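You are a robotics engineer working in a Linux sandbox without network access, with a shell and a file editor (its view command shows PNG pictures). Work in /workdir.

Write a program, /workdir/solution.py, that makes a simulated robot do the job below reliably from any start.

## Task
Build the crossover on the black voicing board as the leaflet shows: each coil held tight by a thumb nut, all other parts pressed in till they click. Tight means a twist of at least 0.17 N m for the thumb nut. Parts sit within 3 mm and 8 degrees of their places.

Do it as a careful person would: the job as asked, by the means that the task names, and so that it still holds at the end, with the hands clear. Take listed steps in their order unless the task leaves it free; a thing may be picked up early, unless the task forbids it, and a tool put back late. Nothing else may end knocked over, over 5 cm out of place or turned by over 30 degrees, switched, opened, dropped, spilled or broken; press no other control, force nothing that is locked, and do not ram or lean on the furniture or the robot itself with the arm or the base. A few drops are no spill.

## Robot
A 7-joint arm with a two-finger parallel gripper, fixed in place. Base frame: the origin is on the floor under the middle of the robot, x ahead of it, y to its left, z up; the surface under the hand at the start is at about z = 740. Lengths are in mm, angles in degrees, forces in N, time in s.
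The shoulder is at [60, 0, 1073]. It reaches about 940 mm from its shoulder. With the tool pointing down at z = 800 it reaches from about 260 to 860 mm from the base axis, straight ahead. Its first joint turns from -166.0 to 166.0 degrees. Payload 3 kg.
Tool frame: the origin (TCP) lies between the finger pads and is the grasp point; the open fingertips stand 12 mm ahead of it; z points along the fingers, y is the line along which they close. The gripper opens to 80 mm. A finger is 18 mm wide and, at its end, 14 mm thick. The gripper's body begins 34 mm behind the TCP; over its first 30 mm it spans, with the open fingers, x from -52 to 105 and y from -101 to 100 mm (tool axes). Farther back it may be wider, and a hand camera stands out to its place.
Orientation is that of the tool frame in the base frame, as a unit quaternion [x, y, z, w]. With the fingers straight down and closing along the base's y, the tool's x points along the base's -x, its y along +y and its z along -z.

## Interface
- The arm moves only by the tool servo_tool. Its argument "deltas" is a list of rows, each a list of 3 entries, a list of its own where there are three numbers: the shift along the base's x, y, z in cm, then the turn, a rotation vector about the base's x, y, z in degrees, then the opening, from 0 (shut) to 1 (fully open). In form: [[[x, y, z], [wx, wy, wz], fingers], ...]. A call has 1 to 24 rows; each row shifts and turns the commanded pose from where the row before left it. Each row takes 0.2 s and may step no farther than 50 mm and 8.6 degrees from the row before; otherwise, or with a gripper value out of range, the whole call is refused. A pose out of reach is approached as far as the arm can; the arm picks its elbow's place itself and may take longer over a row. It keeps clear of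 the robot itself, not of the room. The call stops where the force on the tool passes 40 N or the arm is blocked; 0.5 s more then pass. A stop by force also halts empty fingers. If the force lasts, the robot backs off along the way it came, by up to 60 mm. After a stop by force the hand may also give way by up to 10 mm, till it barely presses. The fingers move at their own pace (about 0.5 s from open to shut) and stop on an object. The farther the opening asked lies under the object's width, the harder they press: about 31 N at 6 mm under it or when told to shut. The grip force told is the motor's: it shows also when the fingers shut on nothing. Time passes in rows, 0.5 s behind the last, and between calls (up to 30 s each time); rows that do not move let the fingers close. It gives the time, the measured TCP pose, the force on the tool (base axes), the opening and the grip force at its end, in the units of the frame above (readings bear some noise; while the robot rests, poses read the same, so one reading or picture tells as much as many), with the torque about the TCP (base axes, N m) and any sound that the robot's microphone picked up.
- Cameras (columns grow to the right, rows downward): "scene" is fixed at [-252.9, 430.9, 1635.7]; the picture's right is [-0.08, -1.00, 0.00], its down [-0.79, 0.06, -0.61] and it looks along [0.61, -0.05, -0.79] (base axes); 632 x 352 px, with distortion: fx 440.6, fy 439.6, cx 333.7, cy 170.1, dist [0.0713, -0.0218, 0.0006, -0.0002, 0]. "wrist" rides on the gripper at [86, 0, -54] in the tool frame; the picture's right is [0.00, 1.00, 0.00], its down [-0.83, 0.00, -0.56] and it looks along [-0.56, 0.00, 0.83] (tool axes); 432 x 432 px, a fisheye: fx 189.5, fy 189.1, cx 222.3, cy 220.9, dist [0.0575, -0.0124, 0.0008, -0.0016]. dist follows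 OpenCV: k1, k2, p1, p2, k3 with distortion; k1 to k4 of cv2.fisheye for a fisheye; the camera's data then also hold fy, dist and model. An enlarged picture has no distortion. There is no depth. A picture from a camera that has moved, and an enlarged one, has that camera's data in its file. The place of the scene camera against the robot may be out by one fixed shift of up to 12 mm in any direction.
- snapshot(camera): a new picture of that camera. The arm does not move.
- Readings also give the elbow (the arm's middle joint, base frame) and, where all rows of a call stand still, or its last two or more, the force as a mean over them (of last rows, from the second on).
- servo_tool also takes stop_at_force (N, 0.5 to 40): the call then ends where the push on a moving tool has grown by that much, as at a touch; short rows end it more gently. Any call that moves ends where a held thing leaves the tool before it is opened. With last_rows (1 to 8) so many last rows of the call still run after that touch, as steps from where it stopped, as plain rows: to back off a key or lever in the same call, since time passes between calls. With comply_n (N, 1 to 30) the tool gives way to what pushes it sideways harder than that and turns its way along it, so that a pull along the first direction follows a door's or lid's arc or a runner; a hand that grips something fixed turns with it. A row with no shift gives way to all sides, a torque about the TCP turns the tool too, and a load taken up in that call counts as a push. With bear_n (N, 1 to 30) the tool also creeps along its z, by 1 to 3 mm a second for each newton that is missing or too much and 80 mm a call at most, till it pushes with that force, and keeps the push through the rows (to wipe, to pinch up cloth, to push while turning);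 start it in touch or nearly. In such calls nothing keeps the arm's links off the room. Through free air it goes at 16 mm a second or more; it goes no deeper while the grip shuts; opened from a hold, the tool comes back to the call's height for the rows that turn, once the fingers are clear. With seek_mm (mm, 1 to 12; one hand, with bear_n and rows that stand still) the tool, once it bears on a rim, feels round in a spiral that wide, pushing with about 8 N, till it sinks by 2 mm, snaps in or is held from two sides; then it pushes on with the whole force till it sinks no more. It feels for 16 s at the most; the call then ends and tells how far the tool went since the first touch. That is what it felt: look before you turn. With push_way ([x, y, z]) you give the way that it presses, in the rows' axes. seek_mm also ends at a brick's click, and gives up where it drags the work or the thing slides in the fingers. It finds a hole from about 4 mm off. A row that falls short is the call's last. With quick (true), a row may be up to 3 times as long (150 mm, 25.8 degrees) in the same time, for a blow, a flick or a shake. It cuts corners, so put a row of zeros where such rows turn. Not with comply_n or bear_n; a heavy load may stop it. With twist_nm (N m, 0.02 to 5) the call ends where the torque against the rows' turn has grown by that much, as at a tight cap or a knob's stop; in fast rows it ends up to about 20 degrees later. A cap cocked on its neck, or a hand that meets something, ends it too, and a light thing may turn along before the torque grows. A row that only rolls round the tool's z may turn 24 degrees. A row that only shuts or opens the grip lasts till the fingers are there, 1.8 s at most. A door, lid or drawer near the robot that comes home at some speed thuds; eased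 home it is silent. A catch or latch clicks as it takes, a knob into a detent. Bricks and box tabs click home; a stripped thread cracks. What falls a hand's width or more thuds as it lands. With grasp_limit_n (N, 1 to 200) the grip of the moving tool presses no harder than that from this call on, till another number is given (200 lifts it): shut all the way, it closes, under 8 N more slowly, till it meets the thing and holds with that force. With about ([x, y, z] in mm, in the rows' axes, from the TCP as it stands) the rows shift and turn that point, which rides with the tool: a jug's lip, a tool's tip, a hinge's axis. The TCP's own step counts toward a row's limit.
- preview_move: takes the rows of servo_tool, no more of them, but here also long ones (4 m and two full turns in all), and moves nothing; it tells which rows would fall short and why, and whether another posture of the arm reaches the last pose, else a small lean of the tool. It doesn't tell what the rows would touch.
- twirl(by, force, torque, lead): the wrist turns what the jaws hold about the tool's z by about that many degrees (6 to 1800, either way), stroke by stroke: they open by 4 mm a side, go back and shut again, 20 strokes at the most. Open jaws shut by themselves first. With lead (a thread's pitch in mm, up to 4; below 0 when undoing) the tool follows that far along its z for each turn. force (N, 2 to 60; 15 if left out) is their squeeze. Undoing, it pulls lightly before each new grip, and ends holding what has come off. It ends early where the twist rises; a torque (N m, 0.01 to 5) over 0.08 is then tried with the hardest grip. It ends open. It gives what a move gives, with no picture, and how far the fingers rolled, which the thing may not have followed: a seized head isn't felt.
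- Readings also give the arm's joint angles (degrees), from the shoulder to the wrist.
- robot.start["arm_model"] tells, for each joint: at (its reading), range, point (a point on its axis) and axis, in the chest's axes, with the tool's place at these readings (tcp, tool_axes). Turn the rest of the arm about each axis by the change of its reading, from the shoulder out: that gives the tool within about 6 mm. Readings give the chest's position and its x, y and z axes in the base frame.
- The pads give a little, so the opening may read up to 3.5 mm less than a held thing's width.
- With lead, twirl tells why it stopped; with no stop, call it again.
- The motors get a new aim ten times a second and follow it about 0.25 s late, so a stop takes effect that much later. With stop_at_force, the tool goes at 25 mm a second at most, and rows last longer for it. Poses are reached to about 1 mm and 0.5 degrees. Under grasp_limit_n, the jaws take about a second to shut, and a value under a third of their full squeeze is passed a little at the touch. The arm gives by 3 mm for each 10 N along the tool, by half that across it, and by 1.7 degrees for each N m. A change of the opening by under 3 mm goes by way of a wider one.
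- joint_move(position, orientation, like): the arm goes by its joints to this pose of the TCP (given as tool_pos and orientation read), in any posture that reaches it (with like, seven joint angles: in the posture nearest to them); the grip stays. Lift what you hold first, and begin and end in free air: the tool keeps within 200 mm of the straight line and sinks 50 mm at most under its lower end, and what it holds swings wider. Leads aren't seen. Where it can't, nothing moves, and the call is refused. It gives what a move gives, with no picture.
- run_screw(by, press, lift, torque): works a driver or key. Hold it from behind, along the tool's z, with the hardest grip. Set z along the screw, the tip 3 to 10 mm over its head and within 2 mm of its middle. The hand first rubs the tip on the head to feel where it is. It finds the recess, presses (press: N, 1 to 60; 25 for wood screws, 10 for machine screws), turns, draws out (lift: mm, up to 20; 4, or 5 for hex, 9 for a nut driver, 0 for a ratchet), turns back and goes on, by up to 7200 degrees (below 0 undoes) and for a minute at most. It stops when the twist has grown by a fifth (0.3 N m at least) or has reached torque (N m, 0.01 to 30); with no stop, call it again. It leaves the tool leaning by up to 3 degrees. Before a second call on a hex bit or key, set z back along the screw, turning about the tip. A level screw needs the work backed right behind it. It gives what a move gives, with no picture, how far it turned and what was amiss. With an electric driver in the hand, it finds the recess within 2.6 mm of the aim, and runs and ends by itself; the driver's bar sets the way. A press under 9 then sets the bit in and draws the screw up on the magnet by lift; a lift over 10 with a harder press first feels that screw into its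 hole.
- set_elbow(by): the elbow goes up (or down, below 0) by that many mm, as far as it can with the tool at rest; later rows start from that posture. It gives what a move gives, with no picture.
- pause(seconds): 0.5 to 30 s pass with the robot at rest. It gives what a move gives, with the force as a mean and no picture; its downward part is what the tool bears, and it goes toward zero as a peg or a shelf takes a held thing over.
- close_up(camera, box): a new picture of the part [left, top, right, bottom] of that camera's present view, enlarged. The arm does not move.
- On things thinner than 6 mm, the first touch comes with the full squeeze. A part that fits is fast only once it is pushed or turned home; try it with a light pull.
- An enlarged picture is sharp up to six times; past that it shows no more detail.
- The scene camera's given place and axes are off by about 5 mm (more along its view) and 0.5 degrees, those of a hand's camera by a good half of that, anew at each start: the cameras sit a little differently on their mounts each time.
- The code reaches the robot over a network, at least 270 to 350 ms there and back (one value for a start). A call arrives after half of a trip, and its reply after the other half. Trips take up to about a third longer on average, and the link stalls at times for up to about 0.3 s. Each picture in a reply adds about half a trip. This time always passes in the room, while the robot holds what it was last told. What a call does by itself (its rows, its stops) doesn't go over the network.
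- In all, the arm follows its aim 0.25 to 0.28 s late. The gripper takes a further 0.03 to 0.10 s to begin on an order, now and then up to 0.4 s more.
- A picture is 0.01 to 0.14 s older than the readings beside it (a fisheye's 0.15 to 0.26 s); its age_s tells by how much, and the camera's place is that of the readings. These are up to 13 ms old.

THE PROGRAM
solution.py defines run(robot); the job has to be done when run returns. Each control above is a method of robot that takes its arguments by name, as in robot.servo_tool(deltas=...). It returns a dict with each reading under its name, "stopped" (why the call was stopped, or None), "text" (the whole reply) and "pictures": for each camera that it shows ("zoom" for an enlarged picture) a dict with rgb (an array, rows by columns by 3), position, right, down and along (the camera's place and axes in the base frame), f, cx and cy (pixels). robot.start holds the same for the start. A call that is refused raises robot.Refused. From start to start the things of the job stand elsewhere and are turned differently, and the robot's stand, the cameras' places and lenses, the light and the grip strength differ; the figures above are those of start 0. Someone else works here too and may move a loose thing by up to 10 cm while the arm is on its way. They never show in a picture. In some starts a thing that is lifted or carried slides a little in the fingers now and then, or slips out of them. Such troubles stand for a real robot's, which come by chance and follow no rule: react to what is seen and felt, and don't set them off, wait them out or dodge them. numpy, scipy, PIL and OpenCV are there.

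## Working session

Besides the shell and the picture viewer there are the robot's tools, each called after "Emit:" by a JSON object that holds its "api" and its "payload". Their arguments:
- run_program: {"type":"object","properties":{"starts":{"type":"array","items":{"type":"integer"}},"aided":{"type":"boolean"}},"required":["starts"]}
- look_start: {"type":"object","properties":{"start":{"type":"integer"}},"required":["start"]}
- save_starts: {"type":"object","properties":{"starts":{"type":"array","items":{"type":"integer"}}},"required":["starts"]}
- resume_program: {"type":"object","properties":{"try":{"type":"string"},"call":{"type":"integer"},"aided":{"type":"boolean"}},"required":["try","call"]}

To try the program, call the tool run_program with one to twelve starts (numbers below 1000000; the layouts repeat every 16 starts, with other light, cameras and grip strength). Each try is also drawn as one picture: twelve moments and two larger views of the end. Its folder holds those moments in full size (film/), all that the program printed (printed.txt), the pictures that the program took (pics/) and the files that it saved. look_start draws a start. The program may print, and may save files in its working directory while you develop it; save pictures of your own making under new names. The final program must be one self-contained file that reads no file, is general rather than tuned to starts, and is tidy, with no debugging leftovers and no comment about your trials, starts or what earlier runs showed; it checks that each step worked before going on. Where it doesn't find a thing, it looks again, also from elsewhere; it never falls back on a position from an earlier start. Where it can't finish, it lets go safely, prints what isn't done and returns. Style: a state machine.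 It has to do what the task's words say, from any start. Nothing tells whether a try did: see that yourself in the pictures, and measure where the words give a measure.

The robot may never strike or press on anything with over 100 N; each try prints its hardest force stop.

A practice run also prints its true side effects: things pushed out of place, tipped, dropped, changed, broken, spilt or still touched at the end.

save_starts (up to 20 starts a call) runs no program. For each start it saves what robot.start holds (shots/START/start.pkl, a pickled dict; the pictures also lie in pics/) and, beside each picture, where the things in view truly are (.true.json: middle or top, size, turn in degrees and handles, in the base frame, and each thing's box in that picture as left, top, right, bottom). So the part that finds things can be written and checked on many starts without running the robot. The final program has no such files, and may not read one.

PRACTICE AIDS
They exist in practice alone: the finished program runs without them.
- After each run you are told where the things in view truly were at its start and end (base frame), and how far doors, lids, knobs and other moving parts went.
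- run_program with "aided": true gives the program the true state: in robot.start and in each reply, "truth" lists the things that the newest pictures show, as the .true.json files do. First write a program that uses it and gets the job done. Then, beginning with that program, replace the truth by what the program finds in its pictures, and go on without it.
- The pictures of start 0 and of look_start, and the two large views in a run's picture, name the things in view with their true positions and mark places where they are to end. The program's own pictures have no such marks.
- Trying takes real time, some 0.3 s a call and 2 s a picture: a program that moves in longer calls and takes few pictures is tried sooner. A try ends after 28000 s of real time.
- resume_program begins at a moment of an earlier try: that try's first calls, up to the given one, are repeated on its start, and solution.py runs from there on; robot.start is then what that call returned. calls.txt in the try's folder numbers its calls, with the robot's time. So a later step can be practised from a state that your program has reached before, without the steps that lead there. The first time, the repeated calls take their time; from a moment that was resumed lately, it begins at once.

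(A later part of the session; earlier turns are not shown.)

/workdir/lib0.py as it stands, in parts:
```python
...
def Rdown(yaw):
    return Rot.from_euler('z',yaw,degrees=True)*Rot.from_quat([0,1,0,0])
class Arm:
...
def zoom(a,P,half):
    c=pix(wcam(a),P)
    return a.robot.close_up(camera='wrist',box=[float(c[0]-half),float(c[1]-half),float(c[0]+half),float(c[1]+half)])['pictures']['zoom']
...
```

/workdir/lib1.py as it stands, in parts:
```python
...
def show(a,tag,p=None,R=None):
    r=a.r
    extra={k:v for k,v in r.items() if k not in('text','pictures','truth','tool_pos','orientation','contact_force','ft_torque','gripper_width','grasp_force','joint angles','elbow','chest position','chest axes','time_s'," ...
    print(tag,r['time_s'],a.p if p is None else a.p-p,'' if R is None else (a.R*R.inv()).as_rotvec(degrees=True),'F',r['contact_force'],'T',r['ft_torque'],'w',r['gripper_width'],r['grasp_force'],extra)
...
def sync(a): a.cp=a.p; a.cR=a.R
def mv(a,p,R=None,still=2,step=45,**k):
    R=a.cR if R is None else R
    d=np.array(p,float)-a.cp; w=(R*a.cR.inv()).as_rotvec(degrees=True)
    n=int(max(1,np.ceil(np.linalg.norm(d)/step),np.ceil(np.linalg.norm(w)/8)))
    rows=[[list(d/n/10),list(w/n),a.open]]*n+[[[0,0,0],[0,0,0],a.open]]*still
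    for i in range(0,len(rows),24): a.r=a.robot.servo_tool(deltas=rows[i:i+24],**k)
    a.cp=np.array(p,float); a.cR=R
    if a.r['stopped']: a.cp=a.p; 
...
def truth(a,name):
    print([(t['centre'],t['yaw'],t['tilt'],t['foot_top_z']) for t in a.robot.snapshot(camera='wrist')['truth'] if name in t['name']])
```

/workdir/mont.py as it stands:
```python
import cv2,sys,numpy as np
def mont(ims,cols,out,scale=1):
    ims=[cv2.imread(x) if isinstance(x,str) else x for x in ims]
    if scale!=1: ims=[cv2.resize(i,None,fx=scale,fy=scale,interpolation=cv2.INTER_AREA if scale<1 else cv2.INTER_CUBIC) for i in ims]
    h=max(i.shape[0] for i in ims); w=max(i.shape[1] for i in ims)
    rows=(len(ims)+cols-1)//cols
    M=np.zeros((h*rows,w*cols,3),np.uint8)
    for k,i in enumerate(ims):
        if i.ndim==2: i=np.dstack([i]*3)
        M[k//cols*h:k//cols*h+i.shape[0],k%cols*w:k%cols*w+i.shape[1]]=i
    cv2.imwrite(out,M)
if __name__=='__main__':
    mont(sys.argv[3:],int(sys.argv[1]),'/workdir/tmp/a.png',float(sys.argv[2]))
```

Emit:
{"api": "run_program", "payload": {"starts": [0], "aided": true}}

```text
start 0: the program ran to its end; ended at 76 s after 43 calls; force stops 0; side effects: xo nut1 is still touched; picture: runs/015_start0/film.png
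truly, at the start (base frame, mm): cream coil middle [199.0, 693.0, 753.0], turned -158.0 degrees; orange coil middle [273.0, 619.0, 751.0], turned 54.0 degrees; grey coil middle [147.0, 461.0, 749.0], turned 80.0 degrees; white resistor middle [200.0, 312.0, 746.0], turned -156.0 degrees; green resistor middle [363.0, 559.0, 746.0], turned -51.0 degrees; white resistor middle [411.0, 119.0, 746.0], turned 105.0 degrees; terminal block middle [623.0, 78.0, 752.0], turned -47.0 degrees; terminal block middle [451.0, 222.0, 752.0], turned 121.0 degrees; terminal block middle [498.0, 83.0, 752.0], turned -162.0 degrees; thumb nut middle [177.0, 517.0, 747.0], turned 141.0 degrees; thumb nut middle [117.0, 363.0, 747.0], turned 30.0 degrees; thumb nut middle [101.0, 516.0, 747.0], turned 5.0 degrees; red capacitor middle [585.0, 263.0, 767.0], turned -45.0 degrees; blue capacitor middle [635.0, 214.0, 764.0], turned -45.0 degrees; yellow capacitor middle [596.0, 177.0, 762.0], turned -45.0 degrees; round capacitor middle [547.0, 227.0, 770.0], turned -45.0 degrees
truly, at the end (base frame, mm): cream coil middle [199.0, 693.0, 753.0], turned -158.0 degrees; orange coil middle [385.0, 441.0, 769.0], turned 54.0 degrees; grey coil middle [147.0, 461.0, 749.0], turned 80.0 degrees; white resistor middle [200.0, 312.0, 746.0], turned -156.0 degrees; green resistor middle [363.0, 559.0, 746.0], turned -51.0 degrees; white resistor middle [411.0, 119.0, 746.0], turned 105.0 degrees; terminal block middle [623.0, 78.0, 752.0], turned -47.0 degrees; terminal block middle [451.0, 222.0, 752.0], turned 121.0 degrees; terminal block middle [498.0, 83.0, 752.0], turned -162.0 degrees; thumb nut middle [385.0, 442.0, 793.0], turned 142.0 degrees; thumb nut middle [117.0, 363.0, 747.0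], turned 30.0 degrees; thumb nut middle [101.0, 516.0, 747.0], turned 5.0 degrees; red capacitor middle [585.0, 263.0, 767.0], turned -45.0 degrees; yellow capacitor middle [596.0, 177.0, 762.0], turned -45.0 degrees; round capacitor middle [547.0, 227.0, 770.0], turned -45.0 degrees; round capacitor middle [528.0, 166.0, 768.0], turned 8.0 degrees
topped in row 3: it sank and bears again, or is held from t
time_s: 32.4
tool_pos: [385.4, 441.3, 773.5]
orientation: [-0.383, 0.924, -0.001, 0.001]
contact_force: [-0.1, 1.6, -0.2]
mean force: [-1.2, -1.22, 5.06]
ft_torque: [-0.03, 0.04, 0.04]
gripper_width: 45.2
grasp_force: 30.9
joint angles: [40.6, 31.8, 11.5, 125.5, -15.2, 23.8, 19.4]
elbow: [227.0, 166.0, 1299.1]
joints allow a turn about the tool's z of: [150.0, -260.0]
the tool went since the first touch: [-0.6, -0.7, 0.0]
chest position: [0.0, 0.1, 1073.1]
chest axes: [[1.0, 0.0, 0.0], [0.0, 1.0, 0.0], [0.0, 0.0, 1.0]]
stopped in row 3: it sank and bears again, or is held from two sides; the commanded pose is now the measured one
[([385.0, 441.0, 769.0], 54.0, 0, [758.0, 780.0])]
 corr 41.9 [1.8 2.5 0.1] [ 0.11 -0.04  0.08] F [-0.4, 0.9, 0.2] T [0.02, 0.02, -0.03] w 49.9 0.1 {'mean force': [0.24, 0.46, -0.65]}
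 corr 43.3 [-0.8 -0.8  0.1] [ 0.11 -0.04  0.08] F [0.2, 0.2, 1.4] T [-0.01, 0.03, -0.02] w 49.9 0.1 {'mean force': [-0.4, 0.36, 0.06]}
 corr 44.8 [-0.9 -0.8  0.1] [ 0.11 -0.04  0.08] F [0.0, 0.1, 1.2] T [0.0, -0.02, 0.0] w 49.9 0.1 {'mean force': [-0.2, -0.11, 0.16]}
grip [-0.1 -0.9  0.4] [-0.16, 0.29, -0.16] [-0.02, -0.02, 0.01] 24.4  
nut [ 0.6 -2.  -0.5] [-0.03, 0.05, 0.08] [-0.02, 0.03, 0.0] 24.3  
 corr 69.9 [-1.95 -1.05  1.46] [ 0.19 -0.17 -0.08] F [-0.1, 0.4, -1.1] T [0.04, 0.02, 0.0] w 24.3 31.0 {'mean force': [0.23, 0.21, -0.51]}
 corr 71.5 [ 1.25 -0.35  0.46] [ 0.19 -0.17 -0.08] F [-0.2, -0.6, -1.0] T [0.03, 0.01, -0.02] w 24.3 31.0 {'mean force': [0.07, -0.03, -0.51]}
over [ 0.05 -0.15 16.16] [0.2, 0.02, -0.16] [0.03, 0.0, 0.0] 24.3  
touch [-0.15 -0.15  5.56] [0.7, 1.2, 0.6] [-0.02, 0.03, 0.01] 24.3  stopped in row 6: the force on the tool changed by as much a
time_s: 75.0
tool_pos: [385.4, 441.9, 798.5]
orientation: [-0.382, 0.924, 0.001, 0.002]
contact_force: [0.7, 1.2, 0.6]
ft_torque: [-0.02, 0.03, 0.01]
gripper_width: 24.3
grasp_force: 30.6
joint angles: [47.1, 27.7, 5.9, 126.7, -6.4, 25.8, 13.2]
elbow: [201.8, 167.2, 1315.6]
joints allow a turn about the tool's z of: [150.0, -260.0]
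chest position: [0.0, 0.1, 1073.1]
chest axes: [[1.0, 0.0, 0.0], [0.0, 1.0, 0.0], [0.0, 0.0, 1.0]]
stopped in row 6: the force on the tool changed by as much as was asked; the commanded pose now lies on the row's line, as far along as the tool got
[([385.0, 442.0, 793.0], 142.0, 0, [786.0, 800.0]), ([117.0, 363.0, 747.0], 30.0, 0, [740.0, 754.0]), ([101.0, 516.0, 747.0], 5.0, 0, [740.0, 754.0])]
```

```bash
cd /workdir && grep -v "^[a-z_ ]*:" runs/015_start0/printed.txt | head -20; tail -8 runs/015_start0/calls.txt | cut -c1-250; ls runs/015_start0/pics; python3 mont.py 5 0.8 runs/015_start0/pics/*zoom.png; cat lib0.py lib1.py > solution.py && cat >> solution.py <<'E'
def run(robot):
    a=Arm(robot); sync(a); a.open=0
    a.r=robot.pause(seconds=.5)
    for i in range(6):
        a.r=robot.twirl(by=720,force=15,torque=0.25,lead=1.0)
        show(a,'twirl'); truth(a,'nut')
        if a.r['stopped']: break
    print(a.r['text'])
    zoom(a,a.p,60)
E
```

```text
 corr 5.2 [-0.3  3.2  2.2] [-0.11 -0.04 -0.08] F [-0.4, -0.2, -0.1] T [-0.01, -0.01, -0.02] w 69.9 0.1 {'mean force': [-0.16, 0.11, -0.86]}
 corr 6.7 [ 0.5 -0.9 -0.7] [-0.11 -0.04 -0.08] F [0.0, 0.0, -1.4] T [-0.02, 0.04, 0.01] w 69.9 0.2 {'mean force': [0.16, 0.07, -0.32]}
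 corr 8.1 [ 0.4 -1.  -0.8] [-0.11 -0.04 -0.08] F [-0.1, -0.4, -0.3] T [0.0, -0.01, 0.02] w 69.9 0.1 {'mean force': [-0.17, -0.01, 0.09]}
grip [ 0.3 -1.  -0.5] [0.14, 0.25, 0.08] [-0.01, -0.03, -0.02] 45.2  
 corr 21.6 [-0.55 -2.05 -0.14] [-0.11 -0.04 -0.08] F [1.0, -0.3, -1.5] T [0.0, 0.0, 0.01] w 45.2 30.7 {'mean force': [0.31, 0.09, -1.12]}
over [-0.35  0.35 38.46] [-0.01, -0.02, -0.96] [0.01, -0.02, 0.04] 45.2  
touch [ 0.05  0.45 20.66] [-0.7, -0.3, -0.9] [-0.02, 0.03, 0.02] 45.2  stopped in row 6: the force on the tool changed by as much a
seek [-0.15 -0.75 -0.44] [-1.2, -1.22, 5.06] [-0.03, 0.04, 0.04] 45.2  stopped in row 3: it sank and bears again, or is held from t
joints allow a turn about the tool's z of: [150.0, -260.0]
stopped in row 3: it sank and bears again, or is held from two sides; the commanded pose is now the measured one
[([385.0, 441.0, 769.0], 54.0, 0, [758.0, 780.0])]
 corr 41.9 [1.8 2.5 0.1] [ 0.11 -0.04  0.08] F [-0.4, 0.9, 0.2] T [0.02, 0.02, -0.03] w 49.9 0.1 {'mean force': [0.24, 0.46, -0.65]}
 corr 43.3 [-0.8 -0.8  0.1] [ 0.11 -0.04  0.08] F [0.2, 0.2, 1.4] T [-0.01, 0.03, -0.02] w 49.9 0.1 {'mean force': [-0.4, 0.36, 0.06]}
 corr 44.8 [-0.9 -0.8  0.1] [ 0.11 -0.04  0.08] F [0.0, 0.1, 1.2] T [0.0, -0.02, 0.0] w 49.9 0.1 {'mean force': [-0.2, -0.11, 0.16]}
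grip [-0.1 -0.9  0.4] [-0.16, 0.29, -0.16] [-0.02, -0.02, 0.01] 24.4  
nut [ 0.6 -2.  -0.5] [-0.03, 0.05, 0.08] [-0.02, 0.03, 0.0] 24.3  
 corr 69.9 [-1.95 -1.05  1.46] [ 0.19 -0.17 -0.08] F [-0.1, 0.4, -1.1] T [0.04, 0.02, 0.0] w 24.3 31.0 {'mean force': [0.23, 0.21, -0.51]}
 corr 71.5 [ 1.25 -0.35  0.46] [ 0.19 -0.17 -0.08] F [-0.2, -0.6, -1.0] T [0.03, 0.01, -0.02] w 24.3 31.0 {'mean force': [0.07, -0.03, -0.51]}
over [ 0.05 -0.15 16.16] [0.2, 0.02, -0.16] [0.03, 0.0, 0.0] 24.3  
touch [-0.15 -0.15  5.56] [0.7, 1.2, 0.6] [-0.02, 0.03, 0.01] 24.3  stopped in row 6: the force on the tool changed by as much a
36 67.0 s servo_tool
37 68.5 s servo_tool
38 69.9 s servo_tool
39 71.5 s servo_tool
40 72.9 s servo_tool
41 75.0 s servo_tool
42 75.4 s close_up
43 75.9 s snapshot
000_scene.json
000_scene.png
000_wrist.json
000_wrist.png
010_zoom.json
010_zoom.png
021_zoom.json
021_zoom.png
024_wrist.json
024_wrist.png
034_zoom.json
034_zoom.png
043_zoom.json
043_zoom.png
053_zoom.json
053_zoom.png
054_wrist.json
054_wrist.png
```

View /workdir/tmp/a.png

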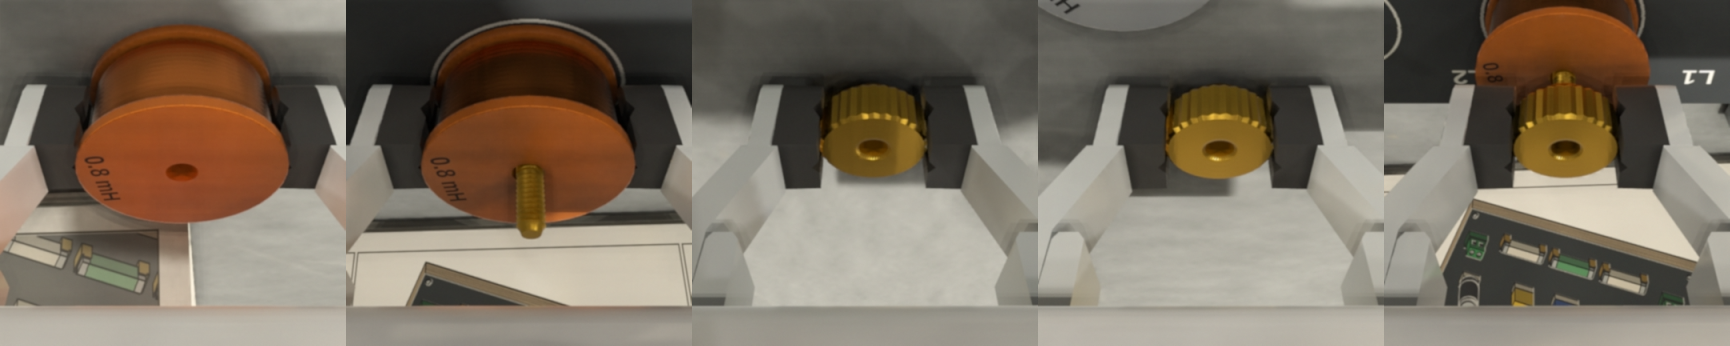

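Emit:
{"api": "resume_program", "payload": {"try": "015_start0", "call": 43, "aided": true}}

```text
start 0: the program ran to its end; ended at 246 s after 10 calls; force stops 0; side effects: none; picture: runs/016_start0/film.png
truly, at the start (base frame, mm): cream coil middle [199.0, 693.0, 753.0], turned -158.0 degrees; orange coil middle [273.0, 619.0, 751.0], turned 54.0 degrees; grey coil middle [147.0, 461.0, 749.0], turned 80.0 degrees; white resistor middle [200.0, 312.0, 746.0], turned -156.0 degrees; green resistor middle [363.0, 559.0, 746.0], turned -51.0 degrees; white resistor middle [411.0, 119.0, 746.0], turned 105.0 degrees; terminal block middle [623.0, 78.0, 752.0], turned -47.0 degrees; terminal block middle [451.0, 222.0, 752.0], turned 121.0 degrees; terminal block middle [498.0, 83.0, 752.0], turned -162.0 degrees; thumb nut middle [177.0, 517.0, 747.0], turned 141.0 degrees; thumb nut middle [117.0, 363.0, 747.0], turned 30.0 degrees; thumb nut middle [101.0, 516.0, 747.0], turned 5.0 degrees; red capacitor middle [585.0, 263.0, 767.0], turned -45.0 degrees; blue capacitor middle [635.0, 214.0, 764.0], turned -45.0 degrees; yellow capacitor middle [596.0, 177.0, 762.0], turned -45.0 degrees; round capacitor middle [547.0, 227.0, 770.0], turned -45.0 degrees
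truly, at the end (base frame, mm): cream coil middle [199.0, 693.0, 753.0], turned -158.0 degrees; orange coil middle [385.0, 441.0, 769.0], turned 55.0 degrees; grey coil middle [147.0, 461.0, 749.0], turned 80.0 degrees; white resistor middle [200.0, 312.0, 746.0], turned -156.0 degrees; green resistor middle [363.0, 559.0, 746.0], turned -51.0 degrees; white resistor middle [411.0, 119.0, 746.0], turned 105.0 degrees; terminal block middle [623.0, 78.0, 752.0], turned -47.0 degrees; terminal block middle [451.0, 222.0, 752.0], turned 121.0 degrees; terminal block middle [498.0, 83.0, 752.0], turned -162.0 degrees; thumb nut middle [385.0, 442.0, 787.0], turned 118.0 degrees; thumb nut middle [117.0, 363.0, 747.0], turned 30.0 degrees; thumb nut middle [101.0, 516.0, 747.0], turned 5.0 degrees; red capacitor middle [585.0, 263.0, 767.0], turned -45.0 degrees; blue capacitor middle [635.0, 214.0, 764.0], turned -45.0 degrees; yellow capacitor middle [596.0, 177.0, 762.0], turned -45.0 degrees; round capacitor middle [547.0, 227.0, 770.0], turned -45.0 degrees
twirl 126.0 [384.9 441.4 797.4]  F [-0.1, 0.2, -0.6] T [0.02, 0.01, -0.03] w 38.7 0.1 {'mean force': [-0.06, 0.03, -0.38], 'fingers rolled': 720.0, 'strokes': 6}
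[([385.0, 442.0, 791.0], 149.0, 0, [784.0, 798.0]), ([117.0, 363.0, 747.0], 30.0, 0, [740.0, 754.0]), ([101.0, 516.0, 747.0], 5.0, 0, [740.0, 754.0])]
twirl 176.5 [385.3 441.7 796.1]  F [0.6, 0.5, 0.9] T [-0.01, 0.01, 0.01] w 37.8 0.1 {'mean force': [-0.02, 0.27, 0.0], 'fingers rolled': 720.0, 'strokes': 6}
[([385.0, 442.0, 789.0], 150.0, 0, [782.0, 796.0]), ([117.0, 363.0, 747.0], 30.0, 0, [740.0, 754.0]), ([101.0, 516.0, 747.0], 5.0, 0, [740.0, 754.0])]
twirl 227.4 [386.1 442.6 793.6]  F [0.1, 0.2, 0.4] T [0.04, 0.01, 0.03] w 38.2 0.2 {'mean force': [0.11, 0.01, -0.13], 'fingers rolled': 720.0, 'strokes': 6}
[([385.0, 442.0, 787.0], 149.0, 0, [780.0, 794.0]), ([117.0, 363.0, 747.0], 30.0, 0, [740.0, 754.0]), ([101.0, 516.0, 747.0], 5.0, 0, [740.0, 754.0])]
twirl 244.4 [386.6 442.9 793.6]  F [0.5, -0.2, 0.1] T [0.0, 0.03, 0.01] w 38.4 0.1 {'stopped': 'the twist at the wrist rose to the torque asked for', 'mean force': [-0.04, 0.15, -0.08], 'fingers rolled': 61.0, 'strokes': 2}
[([385.0, 442.0, 787.0], 118.0, 0, [780.0, 794.0]), ([117.0, 363.0, 747.0], 30.0, 0, [740.0, 754.0]), ([101.0, 516.0, 747.0], 5.0, 0, [740.0, 754.0])]
time_s: 244.4
tool_pos: [386.6, 442.9, 793.6]
orientation: [-0.342, 0.94, 0.0, 0.004]
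contact_force: [0.5, -0.2, 0.1]
mean force: [-0.04, 0.15, -0.08]
ft_torque: [0.0, 0.03, 0.01]
gripper_width: 38.4
grasp_force: 0.1
joint angles: [52.7, 28.3, 0.9, 126.4, -1.6, 24.9, 14.9]
elbow: [194.1, 177.5, 1312.0]
chest position: [0.0, 0.1, 1073.1]
chest axes: [[1.0, 0.0, 0.0], [0.0, 1.0, 0.0], [0.0, 0.0, 1.0]]
fingers rolled: 61.0
strokes: 2
stopped: the twist at the wrist rose to the torque asked for
```

```bash
cd /workdir
cat lib0.py lib1.py > solution.py && cat >> solution.py <<'E'
def run(robot):
    a=Arm(robot); sync(a); a.open=0.45
    print([(t['name'],t['centre'][:2]) for t in robot.start['truth']][:0])
    P=np.array([10,550,0.]); yaw=93+180-100
    mv(a,[300,400,1000],Rdown(100)); mv(a,[10,550,900],Rdown(yaw))
    for ax,t in (('y',0),('y',30),('y',-35),('y',-45),('y',-50),('y',-55),('y',-60),('y',-70),('x',15),('x',25),('x',35),('x',-15),('x',-25),('x',-35)):
        R=Rdown(yaw)*Rot.from_euler(ax,t,degrees=True)
        mv(a,P+[0,0,810],R); mv(a,P+[0,0,745],step=4,still=0,stop_at_force=4); r=a.r
        a.r=robot.pause(seconds=.5)
        print(ax,t,a.p-P-[0,0,740],(Rdown(yaw).inv()*a.R).as_rotvec(degrees=True),a.r['mean force'],a.R.inv().apply(a.r['ft_torque']),r['stopped'][:40] if r['stopped'] else None,a.r['joint angles'],'cam z',R.apply([1,0,0])[2].round(2))
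        if t in(-55,25):
            pic=robot.start['pictures']['scene']; d=a.p+[0,0,50]-pic['position']; c=np.array([pic['cx']+pic['f']*(d@pic['right'])/(d@pic['along']),pic['cy']+pic['f']*(d@pic['down'])/(d@pic['along'])])
            c=np.clip(c,[100,56],[530,295]); robot.close_up(camera='scene',box=[float(c[0]-98),float(c[1]-55),float(c[0]+98),float(c[1]+55)])
        mv(a,P+[0,0,810])
E
```

```text
(no output)
```

Emit:
{"api": "run_program", "payload": {"starts": [2], "aided": true}}

```text
start 2: the program ran to its end; ended at 120 s after 60 calls; force stops 0; side effects: none; picture: runs/017_start2/film.png
truly, at the start (base frame, mm): cream coil middle [285.0, 690.0, 753.0], turned -6.0 degrees; orange coil middle [406.0, 625.0, 751.0], turned 111.0 degrees; grey coil middle [152.0, 550.0, 749.0], turned 130.0 degrees; white resistor middle [239.0, 243.0, 746.0], turned -85.0 degrees; green resistor middle [319.0, 554.0, 746.0], turned 83.0 degrees; white resistor middle [192.0, 301.0, 746.0], turned -10.0 degrees; terminal block middle [526.0, 32.0, 752.0], turned 46.0 degrees; terminal block middle [407.0, 134.0, 752.0], turned 100.0 degrees; terminal block middle [474.0, 7.0, 752.0], turned 130.0 degrees; thumb nut middle [226.0, 567.0, 747.0], turned 127.0 degrees; thumb nut middle [181.0, 425.0, 747.0], turned -80.0 degrees; thumb nut middle [114.0, 639.0, 747.0], turned -131.0 degrees; red capacitor middle [621.0, 228.0, 767.0], turned -45.0 degrees; blue capacitor middle [670.0, 178.0, 764.0], turned -45.0 degrees; yellow capacitor middle [631.0, 142.0, 762.0], turned -45.0 degrees; round capacitor middle [581.0, 226.0, 767.0], turned 9.0 degrees
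truly, at the end (base frame, mm): cream coil middle [285.0, 690.0, 753.0], turned -6.0 degrees; orange coil middle [406.0, 625.0, 751.0], turned 111.0 degrees; grey coil middle [152.0, 550.0, 749.0], turned 130.0 degrees; white resistor middle [239.0, 243.0, 746.0], turned -85.0 degrees; white resistor middle [192.0, 301.0, 746.0], turned -10.0 degrees; terminal block middle [526.0, 32.0, 752.0], turned 46.0 degrees; terminal block middle [407.0, 134.0, 752.0], turned 100.0 degrees; terminal block middle [474.0, 7.0, 752.0], turned 130.0 degrees; thumb nut middle [226.0, 567.0, 747.0], turned 127.0 degrees; thumb nut middle [181.0, 425.0, 747.0], turned -80.0 degrees; thumb nut middle [114.0, 639.0, 747.0], turned -131.0 degrees; red capacitor middle [621.0, 228.0, 767.0], turned -45.0 degrees; blue capacitor middle [670.0, 178.0, 764.0], turned -45.0 degrees; yellow capacitor middle [631.0, 142.0, 762.0], turned -45.0 degrees; round capacitor middle [581.0, 226.0, 767.0], turned 9.0 degrees; round capacitor middle [543.0, 153.0, 770.0], turned -45.0 degrees
28, 0.0, 0.15] [-0.   -0.03 -0.02] stopped in row 17: the force on the tool [73.8, 36.7, 18.6, 123.0, -27.7, 24.2, -58.7] cam z 0.0
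y 30 [-0.5  0.4 15. ] [-0.03 29.85  0.24] [0.35, 0.1, 0.14] [-0.04 -0.   -0.03] stopped in row 17: the force on the tool [93.1, 38.7, 8.6, 113.4, -47.1, 49.3, -34.5] cam z 0.5
y -35 [-1.2  0.4 26.2] [  0.08 -34.88   0.09] [0.01, -0.09, 0.25] [0.02 0.09 0.01] stopped in row 13: the force on the tool [37.8, 50.9, 47.6, 125.4, -1.5, 20.9, -97.2] cam z -0.57
y -45 [ 0.1  0.2 47.3] [ -0.15 -44.86  -0.17] [0.18, -0.17, 0.37] [-0.    0.04 -0.02] stopped in row 8: the force on the tool  [28.1, 56.8, 54.9, 125.4, 0.9, 25.4, -103.1] cam z -0.71
y -50 [ 0.3 -0.1 41.4] [  0.15 -49.9   -0.04] [0.26, 0.13, 0.01] [-0.06 -0.01  0.01] stopped in row 10: the force on the tool [25.2, 61.9, 56.3, 124.3, 1.0, 26.6, -106.1] cam z -0.77
y -55 [ 0.1  0.  50. ] [  0.22 -54.89  -0.02] [-0.14, -0.34, 0.28] [-0.06  0.03 -0.01] stopped in row 7: the force on the tool  [21.8, 65.5, 58.5, 123.9, 1.6, 29.0, -108.2] cam z -0.82
y -60 [ 0.7 -1.1 59.3] [ -0.05 -59.85   0.13] [0.16, -0.44, 0.96] [-0.    0.06  0.05] stopped in row 5: the force on the tool  [18.8, 68.8, 60.5, 123.5, 2.4, 31.8, -109.9] cam z -0.87
y -70 [ 1.9  1.2 74.4] [  0.13 -67.54   0.03] [-0.06, -0.24, 0.05] [ 0.    0.02 -0.  ] stopped in row 2: the force on the tool  [15.0, 74.1, 62.9, 122.1, 3.9, 36.1, -112.5] cam z -0.94
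x 15 [ 0.3  0.2 20.7] [15.34  2.4   0.29] [0.35, -0.41, 0.77] [-0.03  0.03  0.  ] stopped in row 15: the force on the tool [102.8, 33.6, -9.6, 131.6, -22.2, 0.7, -55.0] cam z 0.0
x 25 [-0.7 -0.1 25.2] [25.03  2.4   0.63] [0.33, -0.16, 0.5] [ 0.    0.   -0.04] stopped in row 14: the force on the tool [120.2, 37.9, -27.1, 134.9, -25.4, -14.5, -44.8] cam z 0.0
x 35 [ 0.5  0.2 28.9] [35.01  2.17  0.91] [-0.13, -0.63, 0.91] [ 0.    0.02 -0.02] stopped in row 13: the force on the tool [133.6, 46.0, -38.0, 137.8, -16.0, -29.4, -43.5] cam z 0.0
x -15 [ 0.1  0.2 20.5] [-14.59   2.39  -0.52] [-0.22, 0.02, 0.6] [ 0.02 -0.04 -0.  ] stopped in row 15: the force on the tool [82.0, 38.2, 13.0, 112.6, -11.0, 45.4, -71.3] cam z 0.0
x -25 [-0.4  0.6 25.1] [-24.63   2.32  -0.76] [-0.25, -0.03, 0.94] [-0.01  0.    0.02] stopped in row 14: the force on the tool [80.5, 42.5, 15.2, 103.5, -9.2, 60.3, -73.3] cam z 0.0
x -35 [ 0.3 -0.5 28.6] [-34.59   2.47  -0.61] [0.03, -0.09, 1.38] [ 0.01 -0.01 -0.01] stopped in row 13: the force on the tool [79.9, 48.1, 16.4, 93.4, -8.2, 74.8, -74.2] cam z -0.0
```

```bash
cd /workdir && cat lib0.py lib1.py > solution.py && cat >> solution.py <<'E'
def run(robot):
    a=Arm(robot); sync(a); a.open=0.45
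    P=np.array([20,580,0.]); yaw=93
    mv(a,[300,400,1000],Rdown(60)); mv(a,[20,580,900],Rdown(yaw))
    for ax,t in (('y',-30),('y',-35),('y',-40),('y',-45),('y',-50),('z',0),('y',35),('y',45),('y',50),('y',55),('y',60),('y',65),('y',70)):
        if ax=='z':
            mv(a,P+[0,0,900],Rdown(yaw)); mv(a,P+[0,0,900],Rdown(yaw+90)); yaw+=180; mv(a,P+[0,0,900],Rdown(yaw)); continue
        R=Rdown(yaw)*Rot.from_euler(ax,t,degrees=True)
        mv(a,P+[0,0,810],R); mv(a,P+[0,0,745],step=4,still=0,stop_at_force=4); r=a.r
        a.r=robot.pause(seconds=.5)
        print(ax,t,a.p-P-[0,0,740],(Rdown(yaw).inv()*a.R).as_rotvec(degrees=True),r['stopped'][:30] if r['stopped'] else None,a.r['joint angles'])
        if t in(-45,55):
            pic=robot.start['pictures']['scene']; d=a.p+[0,-50,50]-pic['position']; c=np.array([pic['cx']+pic['f']*(d@pic['right'])/(d@pic['along']),pic['cy']+pic['f']*(d@pic['down'])/(d@pic['along'])])
            c=np.clip(c,[100,56],[530,295]); robot.close_up(camera='scene',box=[float(c[0]-98),float(c[1]-55),float(c[0]+98),float(c[1]+55)])
        mv(a,P+[0,0,810])
E
```

```text
(no output)
```

Emit:
{"api": "run_program", "payload": {"starts": [2], "aided": true}}

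```text
start 2: the program ran to its end; ended at 106 s after 55 calls; force stops 0; side effects: none; picture: runs/018_start2/film.png
truly, at the start (base frame, mm): cream coil middle [285.0, 690.0, 753.0], turned -6.0 degrees; orange coil middle [406.0, 625.0, 751.0], turned 111.0 degrees; grey coil middle [152.0, 550.0, 749.0], turned 130.0 degrees; white resistor middle [239.0, 243.0, 746.0], turned -85.0 degrees; green resistor middle [319.0, 554.0, 746.0], turned 83.0 degrees; white resistor middle [192.0, 301.0, 746.0], turned -10.0 degrees; terminal block middle [526.0, 32.0, 752.0], turned 46.0 degrees; terminal block middle [407.0, 134.0, 752.0], turned 100.0 degrees; terminal block middle [474.0, 7.0, 752.0], turned 130.0 degrees; thumb nut middle [226.0, 567.0, 747.0], turned 127.0 degrees; thumb nut middle [181.0, 425.0, 747.0], turned -80.0 degrees; thumb nut middle [114.0, 639.0, 747.0], turned -131.0 degrees; red capacitor middle [621.0, 228.0, 767.0], turned -45.0 degrees; blue capacitor middle [670.0, 178.0, 764.0], turned -45.0 degrees; yellow capacitor middle [631.0, 142.0, 762.0], turned -45.0 degrees; round capacitor middle [581.0, 226.0, 767.0], turned 9.0 degrees
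truly, at the end (base frame, mm): cream coil middle [285.0, 690.0, 753.0], turned -6.0 degrees; orange coil middle [406.0, 625.0, 751.0], turned 111.0 degrees; grey coil middle [152.0, 550.0, 749.0], turned 130.0 degrees; green resistor middle [319.0, 554.0, 746.0], turned 83.0 degrees; white resistor middle [192.0, 301.0, 746.0], turned -10.0 degrees; thumb nut middle [226.0, 567.0, 747.0], turned 127.0 degrees; thumb nut middle [181.0, 425.0, 747.0], turned -80.0 degrees; thumb nut middle [114.0, 639.0, 747.0], turned -131.0 degrees
y -30 [ 0.   0.1 15.3] [  0.21 -29.76   0.15] stopped in row 16: the force o [113.5, 44.5, -27.1, 127.6, -39.6, -25.2, 46.7]
y -35 [-0.1 -0.1 15.1] [ -0.16 -34.82   0.03] stopped in row 16: the force o [116.0, 47.0, -27.8, 130.0, -27.8, -32.6, 38.2]
y -40 [-1.   0.2 65.4] [ -0.11 -39.87  -0.02] None [97.6, 36.3, -3.7, 136.9, -1.4, -33.0, 3.8]
y -45 [ -0.5   0.6 132.8] [ -0.08 -44.46  -0.06] None [100.9, 26.8, -7.5, 141.6, -3.2, -32.7, 5.9]
y -50 [ -0.9   2.4 183.8] [ -0.15 -48.53   0.06] None [97.1, 20.1, -2.9, 144.0, 0.4, -32.6, 1.4]
y 35 [ -0.3   1.9 183. ] [ 0.2  36.44  0.18] None [94.8, 15.0, 0.4, 141.5, 5.7, -12.9, -183.6]
y 45 [  0.1   2.1 184.7] [ 0.04 46.24  0.17] None [98.5, 18.7, -4.4, 143.9, 0.2, -28.8, -178.0]
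y 50 [ -1.1   2.8 203.6] [-0.15 50.41  0.04] None [99.5, 17.7, -5.2, 144.8, 0.6, -32.8, -178.4]
y 55 [ -1.4   4.4 250.8] [-0.17 54.83  0.16] None [100.2, 12.3, -5.6, 146.1, 1.6, -33.0, -179.3]
y 60 [ -1.2   4.3 295.5] [-0.1  58.68  0.28] None [110.5, 7.3, -16.4, 146.9, 0.2, -32.6, -177.6]
y 65 [ -2.    5.7 339.8] [ 0.05 63.34  0.21] None [132.6, 3.7, -38.6, 146.9, 0.0, -33.2, -177.2]
y 70 [ -2.2   5.2 383.5] [-0.05 67.56  0.32] None [76.6, -1.2, 18.7, 146.6, 4.0, -33.1, -181.9]
```

```bash
cd /workdir && cat runs/018_start2/printed.txt | head -3; python3 mont.py 2 1.3 runs/018_start2/pics/*zoom.png runs/017_start2/pics/*zoom.png
```

```text
y -30 [ 0.   0.1 15.3] [  0.21 -29.76   0.15] stopped in row 16: the force o [113.5, 44.5, -27.1, 127.6, -39.6, -25.2, 46.7]
y -35 [-0.1 -0.1 15.1] [ -0.16 -34.82   0.03] stopped in row 16: the force o [116.0, 47.0, -27.8, 130.0, -27.8, -32.6, 38.2]
y -40 [-1.   0.2 65.4] [ -0.11 -39.87  -0.02] None [97.6, 36.3, -3.7, 136.9, -1.4, -33.0, 3.8]
```

View /workdir/tmp/a.png

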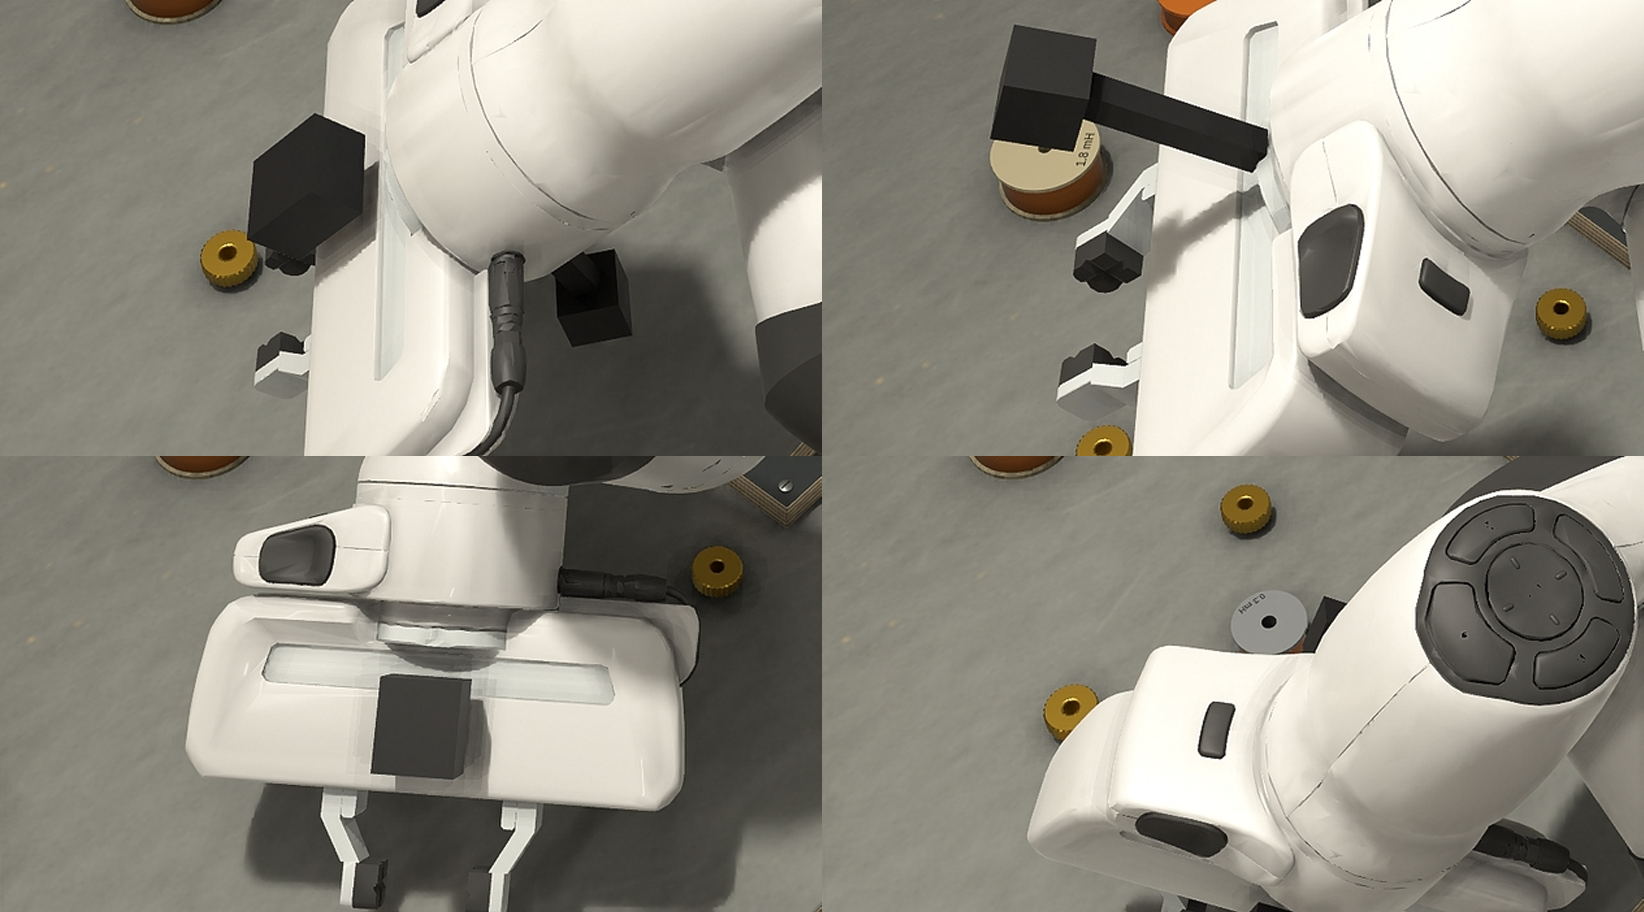

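```bash
cd /workdir && python3 -c "
import pickle
d=pickle.load(open('shots/0/start.pkl','rb'))
for k,v in d['arm_model'].items(): print(k,v)
print(d.keys()); print({k:v for k,v in d['pictures']['wrist'].items() if k!='rgb'})
d=pickle.load(open('runs/012_start22/data.pkl','rb')); print({k:v for k,v in d['data'][3]['pic'].items() if k!='rgb'})
"; cat lib0.py lib1.py > solution.py && cat >> solution.py <<'E'
def run(robot):
    a=Arm(robot); sync(a); a.open=0.45
    P=np.array([-20,550,0.]); yaw=173
    mv(a,[300,400,1000],Rdown(100)); mv(a,[-20,550,900],Rdown(yaw))
    for ax,t in (('y',-35),('y',-40),('y',-45),('y',-50),('z',0),('y',35),('y',45),('y',50),('y',55),('y',60),('y',65)):
        if ax=='z':
            mv(a,P+[0,0,900],Rdown(yaw)); mv(a,P+[0,0,900],Rdown(yaw-90)); yaw-=180; mv(a,P+[0,0,900],Rdown(yaw)); continue
        R=Rdown(yaw)*Rot.from_euler(ax,t,degrees=True)
        mv(a,P+[0,0,810],R); mv(a,P+[0,0,745],step=4,still=0,stop_at_force=4); r=a.r
        a.r=robot.pause(seconds=.5)
        print(ax,t,a.p-P-[0,0,740],(Rdown(yaw).inv()*a.R).as_rotvec(degrees=True),r['stopped'][:30] if r['stopped'] else None,a.r['joint angles'])
        mv(a,P+[0,0,810])
E
```

```text
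at [32.74, -41.36, 0.8, 151.79, 0.57, 69.6, 33.15]
range [[-164.0, 164.0], [-99.0, 99.0], [-164.0, 164.0], [6.0, 174.0], [-164.0, 164.0], [-33.0, 179.0], [-209.0, 119.0]]
point [[60.0, 0.0, 0.0], [60.0, 0.0, 0.0], [-115.6, -112.9, 237.2], [-64.2, -78.5, 291.7], [260.8, 134.7, 234.9], [260.8, 134.7, 234.9], [334.4, 182.8, 127.9]]
axis [[0.0, 0.0, 1.0], [-0.5409, 0.8411, 0.0], [-0.5558, -0.3574, 0.7506], [-0.5496, 0.8353, -0.0092], [0.7846, 0.5124, -0.3491], [-0.5468, 0.8373, 0.0], [-0.0005, -0.0003, -1.0]]
slides [False, False, False, False, False, False, False]
tcp [334.4, 182.8, 27.9]
tool_axes [[-1.0, 0.0, 0.0005], [0.0, 1.0, -0.0003], [-0.0005, -0.0003, -1.0]]
dict_keys(['stopped', 'text', 'time_s', 'tool_pos', 'orientation', 'contact_force', 'ft_torque', 'gripper_width', 'grasp_force', 'joint angles', 'elbow', 'chest position', 'chest axes', 'pictures', 'arm_model'])
{'position': array([ 248.3,  182.6, 1154.8]), 'right': array([1.e-03, 1.e+00, 2.e-04]), 'down': array([ 0.8269, -0.001 ,  0.5623]), 'along': array([ 5.623e-01, -4.000e-04, -8.269e-01]), 'f': 189.5, 'cx': 222.3, 'cy': 220.9, 'fy': 189.1, 'dist': array([ 0.0575, -0.0124,  0.0008, -0.0016]), 'model': 'fisheye', 'age_s': 0.178}
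{'position': array([ 272.1,  406.5, 1054.1]), 'right': array([-0.704 ,  0.7102,  0.0031]), 'down': array([0.7015, 0.6947, 0.1594]), 'along': array([ 0.111 ,  0.1144, -0.9872]), 'f': 547.9, 'cx': 364.7, 'cy': 216.2, 'age_s': 0.195}
```

Emit:
{"api": "run_program", "payload": {"starts": [2], "aided": true}}

```text
start 2: the program ran to its end; ended at 100 s after 45 calls; force stops 2, the hardest at 40 N; side effects: none; picture: runs/019_start2/film.png
truly, at the start (base frame, mm): cream coil middle [285.0, 690.0, 753.0], turned -6.0 degrees; orange coil middle [406.0, 625.0, 751.0], turned 111.0 degrees; grey coil middle [152.0, 550.0, 749.0], turned 130.0 degrees; white resistor middle [239.0, 243.0, 746.0], turned -85.0 degrees; green resistor middle [319.0, 554.0, 746.0], turned 83.0 degrees; white resistor middle [192.0, 301.0, 746.0], turned -10.0 degrees; terminal block middle [526.0, 32.0, 752.0], turned 46.0 degrees; terminal block middle [407.0, 134.0, 752.0], turned 100.0 degrees; terminal block middle [474.0, 7.0, 752.0], turned 130.0 degrees; thumb nut middle [226.0, 567.0, 747.0], turned 127.0 degrees; thumb nut middle [181.0, 425.0, 747.0], turned -80.0 degrees; thumb nut middle [114.0, 639.0, 747.0], turned -131.0 degrees; red capacitor middle [621.0, 228.0, 767.0], turned -45.0 degrees; blue capacitor middle [670.0, 178.0, 764.0], turned -45.0 degrees; yellow capacitor middle [631.0, 142.0, 762.0], turned -45.0 degrees; round capacitor middle [581.0, 226.0, 767.0], turned 9.0 degrees
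truly, at the end (base frame, mm): cream coil middle [285.0, 690.0, 753.0], turned -6.0 degrees; white resistor middle [239.0, 243.0, 746.0], turned -85.0 degrees; white resistor middle [192.0, 301.0, 746.0], turned -10.0 degrees; terminal block middle [526.0, 32.0, 752.0], turned 46.0 degrees; terminal block middle [407.0, 134.0, 752.0], turned 100.0 degrees; terminal block middle [474.0, 7.0, 752.0], turned 130.0 degrees; thumb nut middle [181.0, 425.0, 747.0], turned -80.0 degrees; red capacitor middle [621.0, 228.0, 767.0], turned -45.0 degrees; blue capacitor middle [670.0, 178.0, 764.0], turned -45.0 degrees; yellow capacitor middle [631.0, 142.0, 762.0], turned -45.0 degrees; round capacitor middle [581.0, 226.0, 767.0], turned 9.0 degrees; round capacitor middle [543.0, 153.0, 770.0], turned -45.0 degrees; blue test lead middle [-123.0, 676.0, 743.0]; blue plug middle [-18.0, 724.0, 746.0], turned -45.0 degrees; blue plug middle [-75.0, 781.0, 746.0], turned -45.0 degrees; tweeter test box middle [46.0, 873.0, 784.0], turned -45.0 degrees
y -35 [ 1.2 -1.2 15.3] [ -0.03 -34.73  -0.15] stopped in row 17: the force o [45.3, 49.4, 44.2, 125.4, 8.6, 18.0, -102.8]
y -40 [ 0.1 -0.4 23.8] [  0.25 -39.97   0.07] stopped in row 14: the force o [39.5, 52.7, 48.7, 125.5, 9.1, 19.3, -105.7]
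y -45 [-0.5  0.4 32.6] [ -0.03 -44.75   0.18] stopped in row 12: the force o [34.9, 55.8, 52.1, 125.1, 9.3, 21.6, -107.7]
y -50 [ 0.1 -0.1 41.2] [  0.04 -49.64  -0.05] stopped in row 10: the force o [30.6, 59.2, 55.1, 125.1, 9.3, 23.6, -110.1]
y 35 [ 1.   0.1 15.2] [ 0.04 34.98  0.09] stopped in row 17: the force o [62.8, 40.7, 30.0, 122.5, 41.6, 24.5, 54.5]
y 45 [ 0.   0.  14.9] [-0.07 45.02 -0.05] stopped in row 16: the force o [55.6, 44.6, 34.4, 120.8, 47.7, 29.9, 45.0]
y 50 [ 1.3  0.2 14.7] [ 0.11 50.25 -0.15] stopped in row 17: the force o [52.4, 46.9, 35.9, 119.6, 49.5, 33.4, 41.3]
y 55 [-0.7 -0.3 16.8] [-0.21 55.15 -0.13] stopped in row 16: the force o [49.6, 48.9, 37.4, 118.9, 51.2, 36.6, 38.1]
y 60 [-0.7  0.3 22.4] [ 0.05 59.86 -0.11] stopped in row 14: the force o [47.3, 50.5, 38.3, 117.9, 51.9, 40.4, 36.6]
y 65 [ 0.6  0.2 28. ] [-0.03 64.81 -0.31] stopped in row 13: the force o [44.8, 52.3, 39.3, 117.0, 52.5, 44.4, 34.5]
```

```bash
cd /workdir
cat runs/019_start2/calls.txt | head -12; ls runs/019_start2 runs/019_start2/film; grep -n -i "stop" runs/019_start2/calls.txt | head
```

```text
1 3.8 s servo_tool
2 7.0 s servo_tool
3 9.3 s servo_tool
4 13.5 s servo_tool
5 14.9 s pause
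6 16.5 s servo_tool
7 18.0 s servo_tool
8 21.6 s servo_tool
9 22.9 s pause
10 24.5 s servo_tool
11 25.9 s servo_tool
12 29.1 s servo_tool
runs/019_start2:
calls.txt
film
film.png
pics
printed.txt
solution.py

runs/019_start2/film:
00_0s.png
01_7s.png
02_22s.png
03_29s.png
04_36s.png
05_42s.png
06_56s.png
07_64s.png
08_73s.png
09_81s.png
10_97s.png
11_100s.png
```

View /workdir/runs/019_start2/film.png

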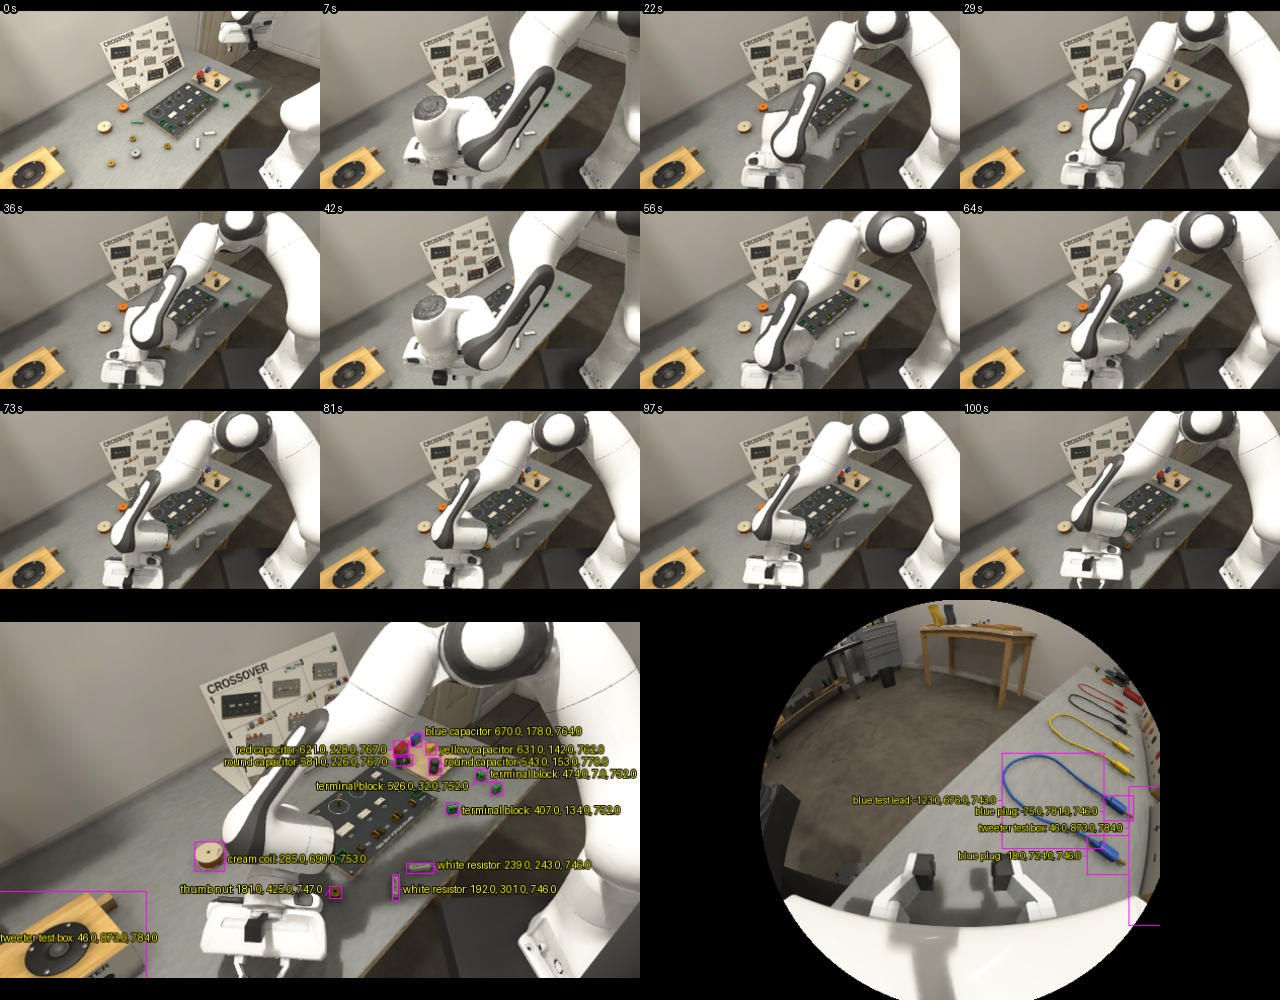

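```bash
cd /workdir && python3 - <<'E'
s=open('solution.py').read()
s=s.replace("    a=Arm(robot); sync(a); a.open=0.45\n","""    a=Arm(robot); sync(a); a.open=0.45
    f=robot.servo_tool
    def g(**k):
        r=f(**k)
        if r['stopped'] and 'as much as' not in r['stopped']: print('STOP',r['time_s'],r['tool_pos'],r['contact_force'],r['stopped'],k.get('stop_at_force'))
        return r
    robot.servo_tool=g
""").replace("print(ax,t,a.p-P-[0,0,740],(Rdown(yaw).inv()*a.R).as_rotvec(degrees=True),r['stopped'][:30] if r['stopped'] else None,a.r['joint angles'])","print(t,r['time_s'],r['contact_force'])")
open('solution.py','w').write(s)
E
```

```text
(no output)
```

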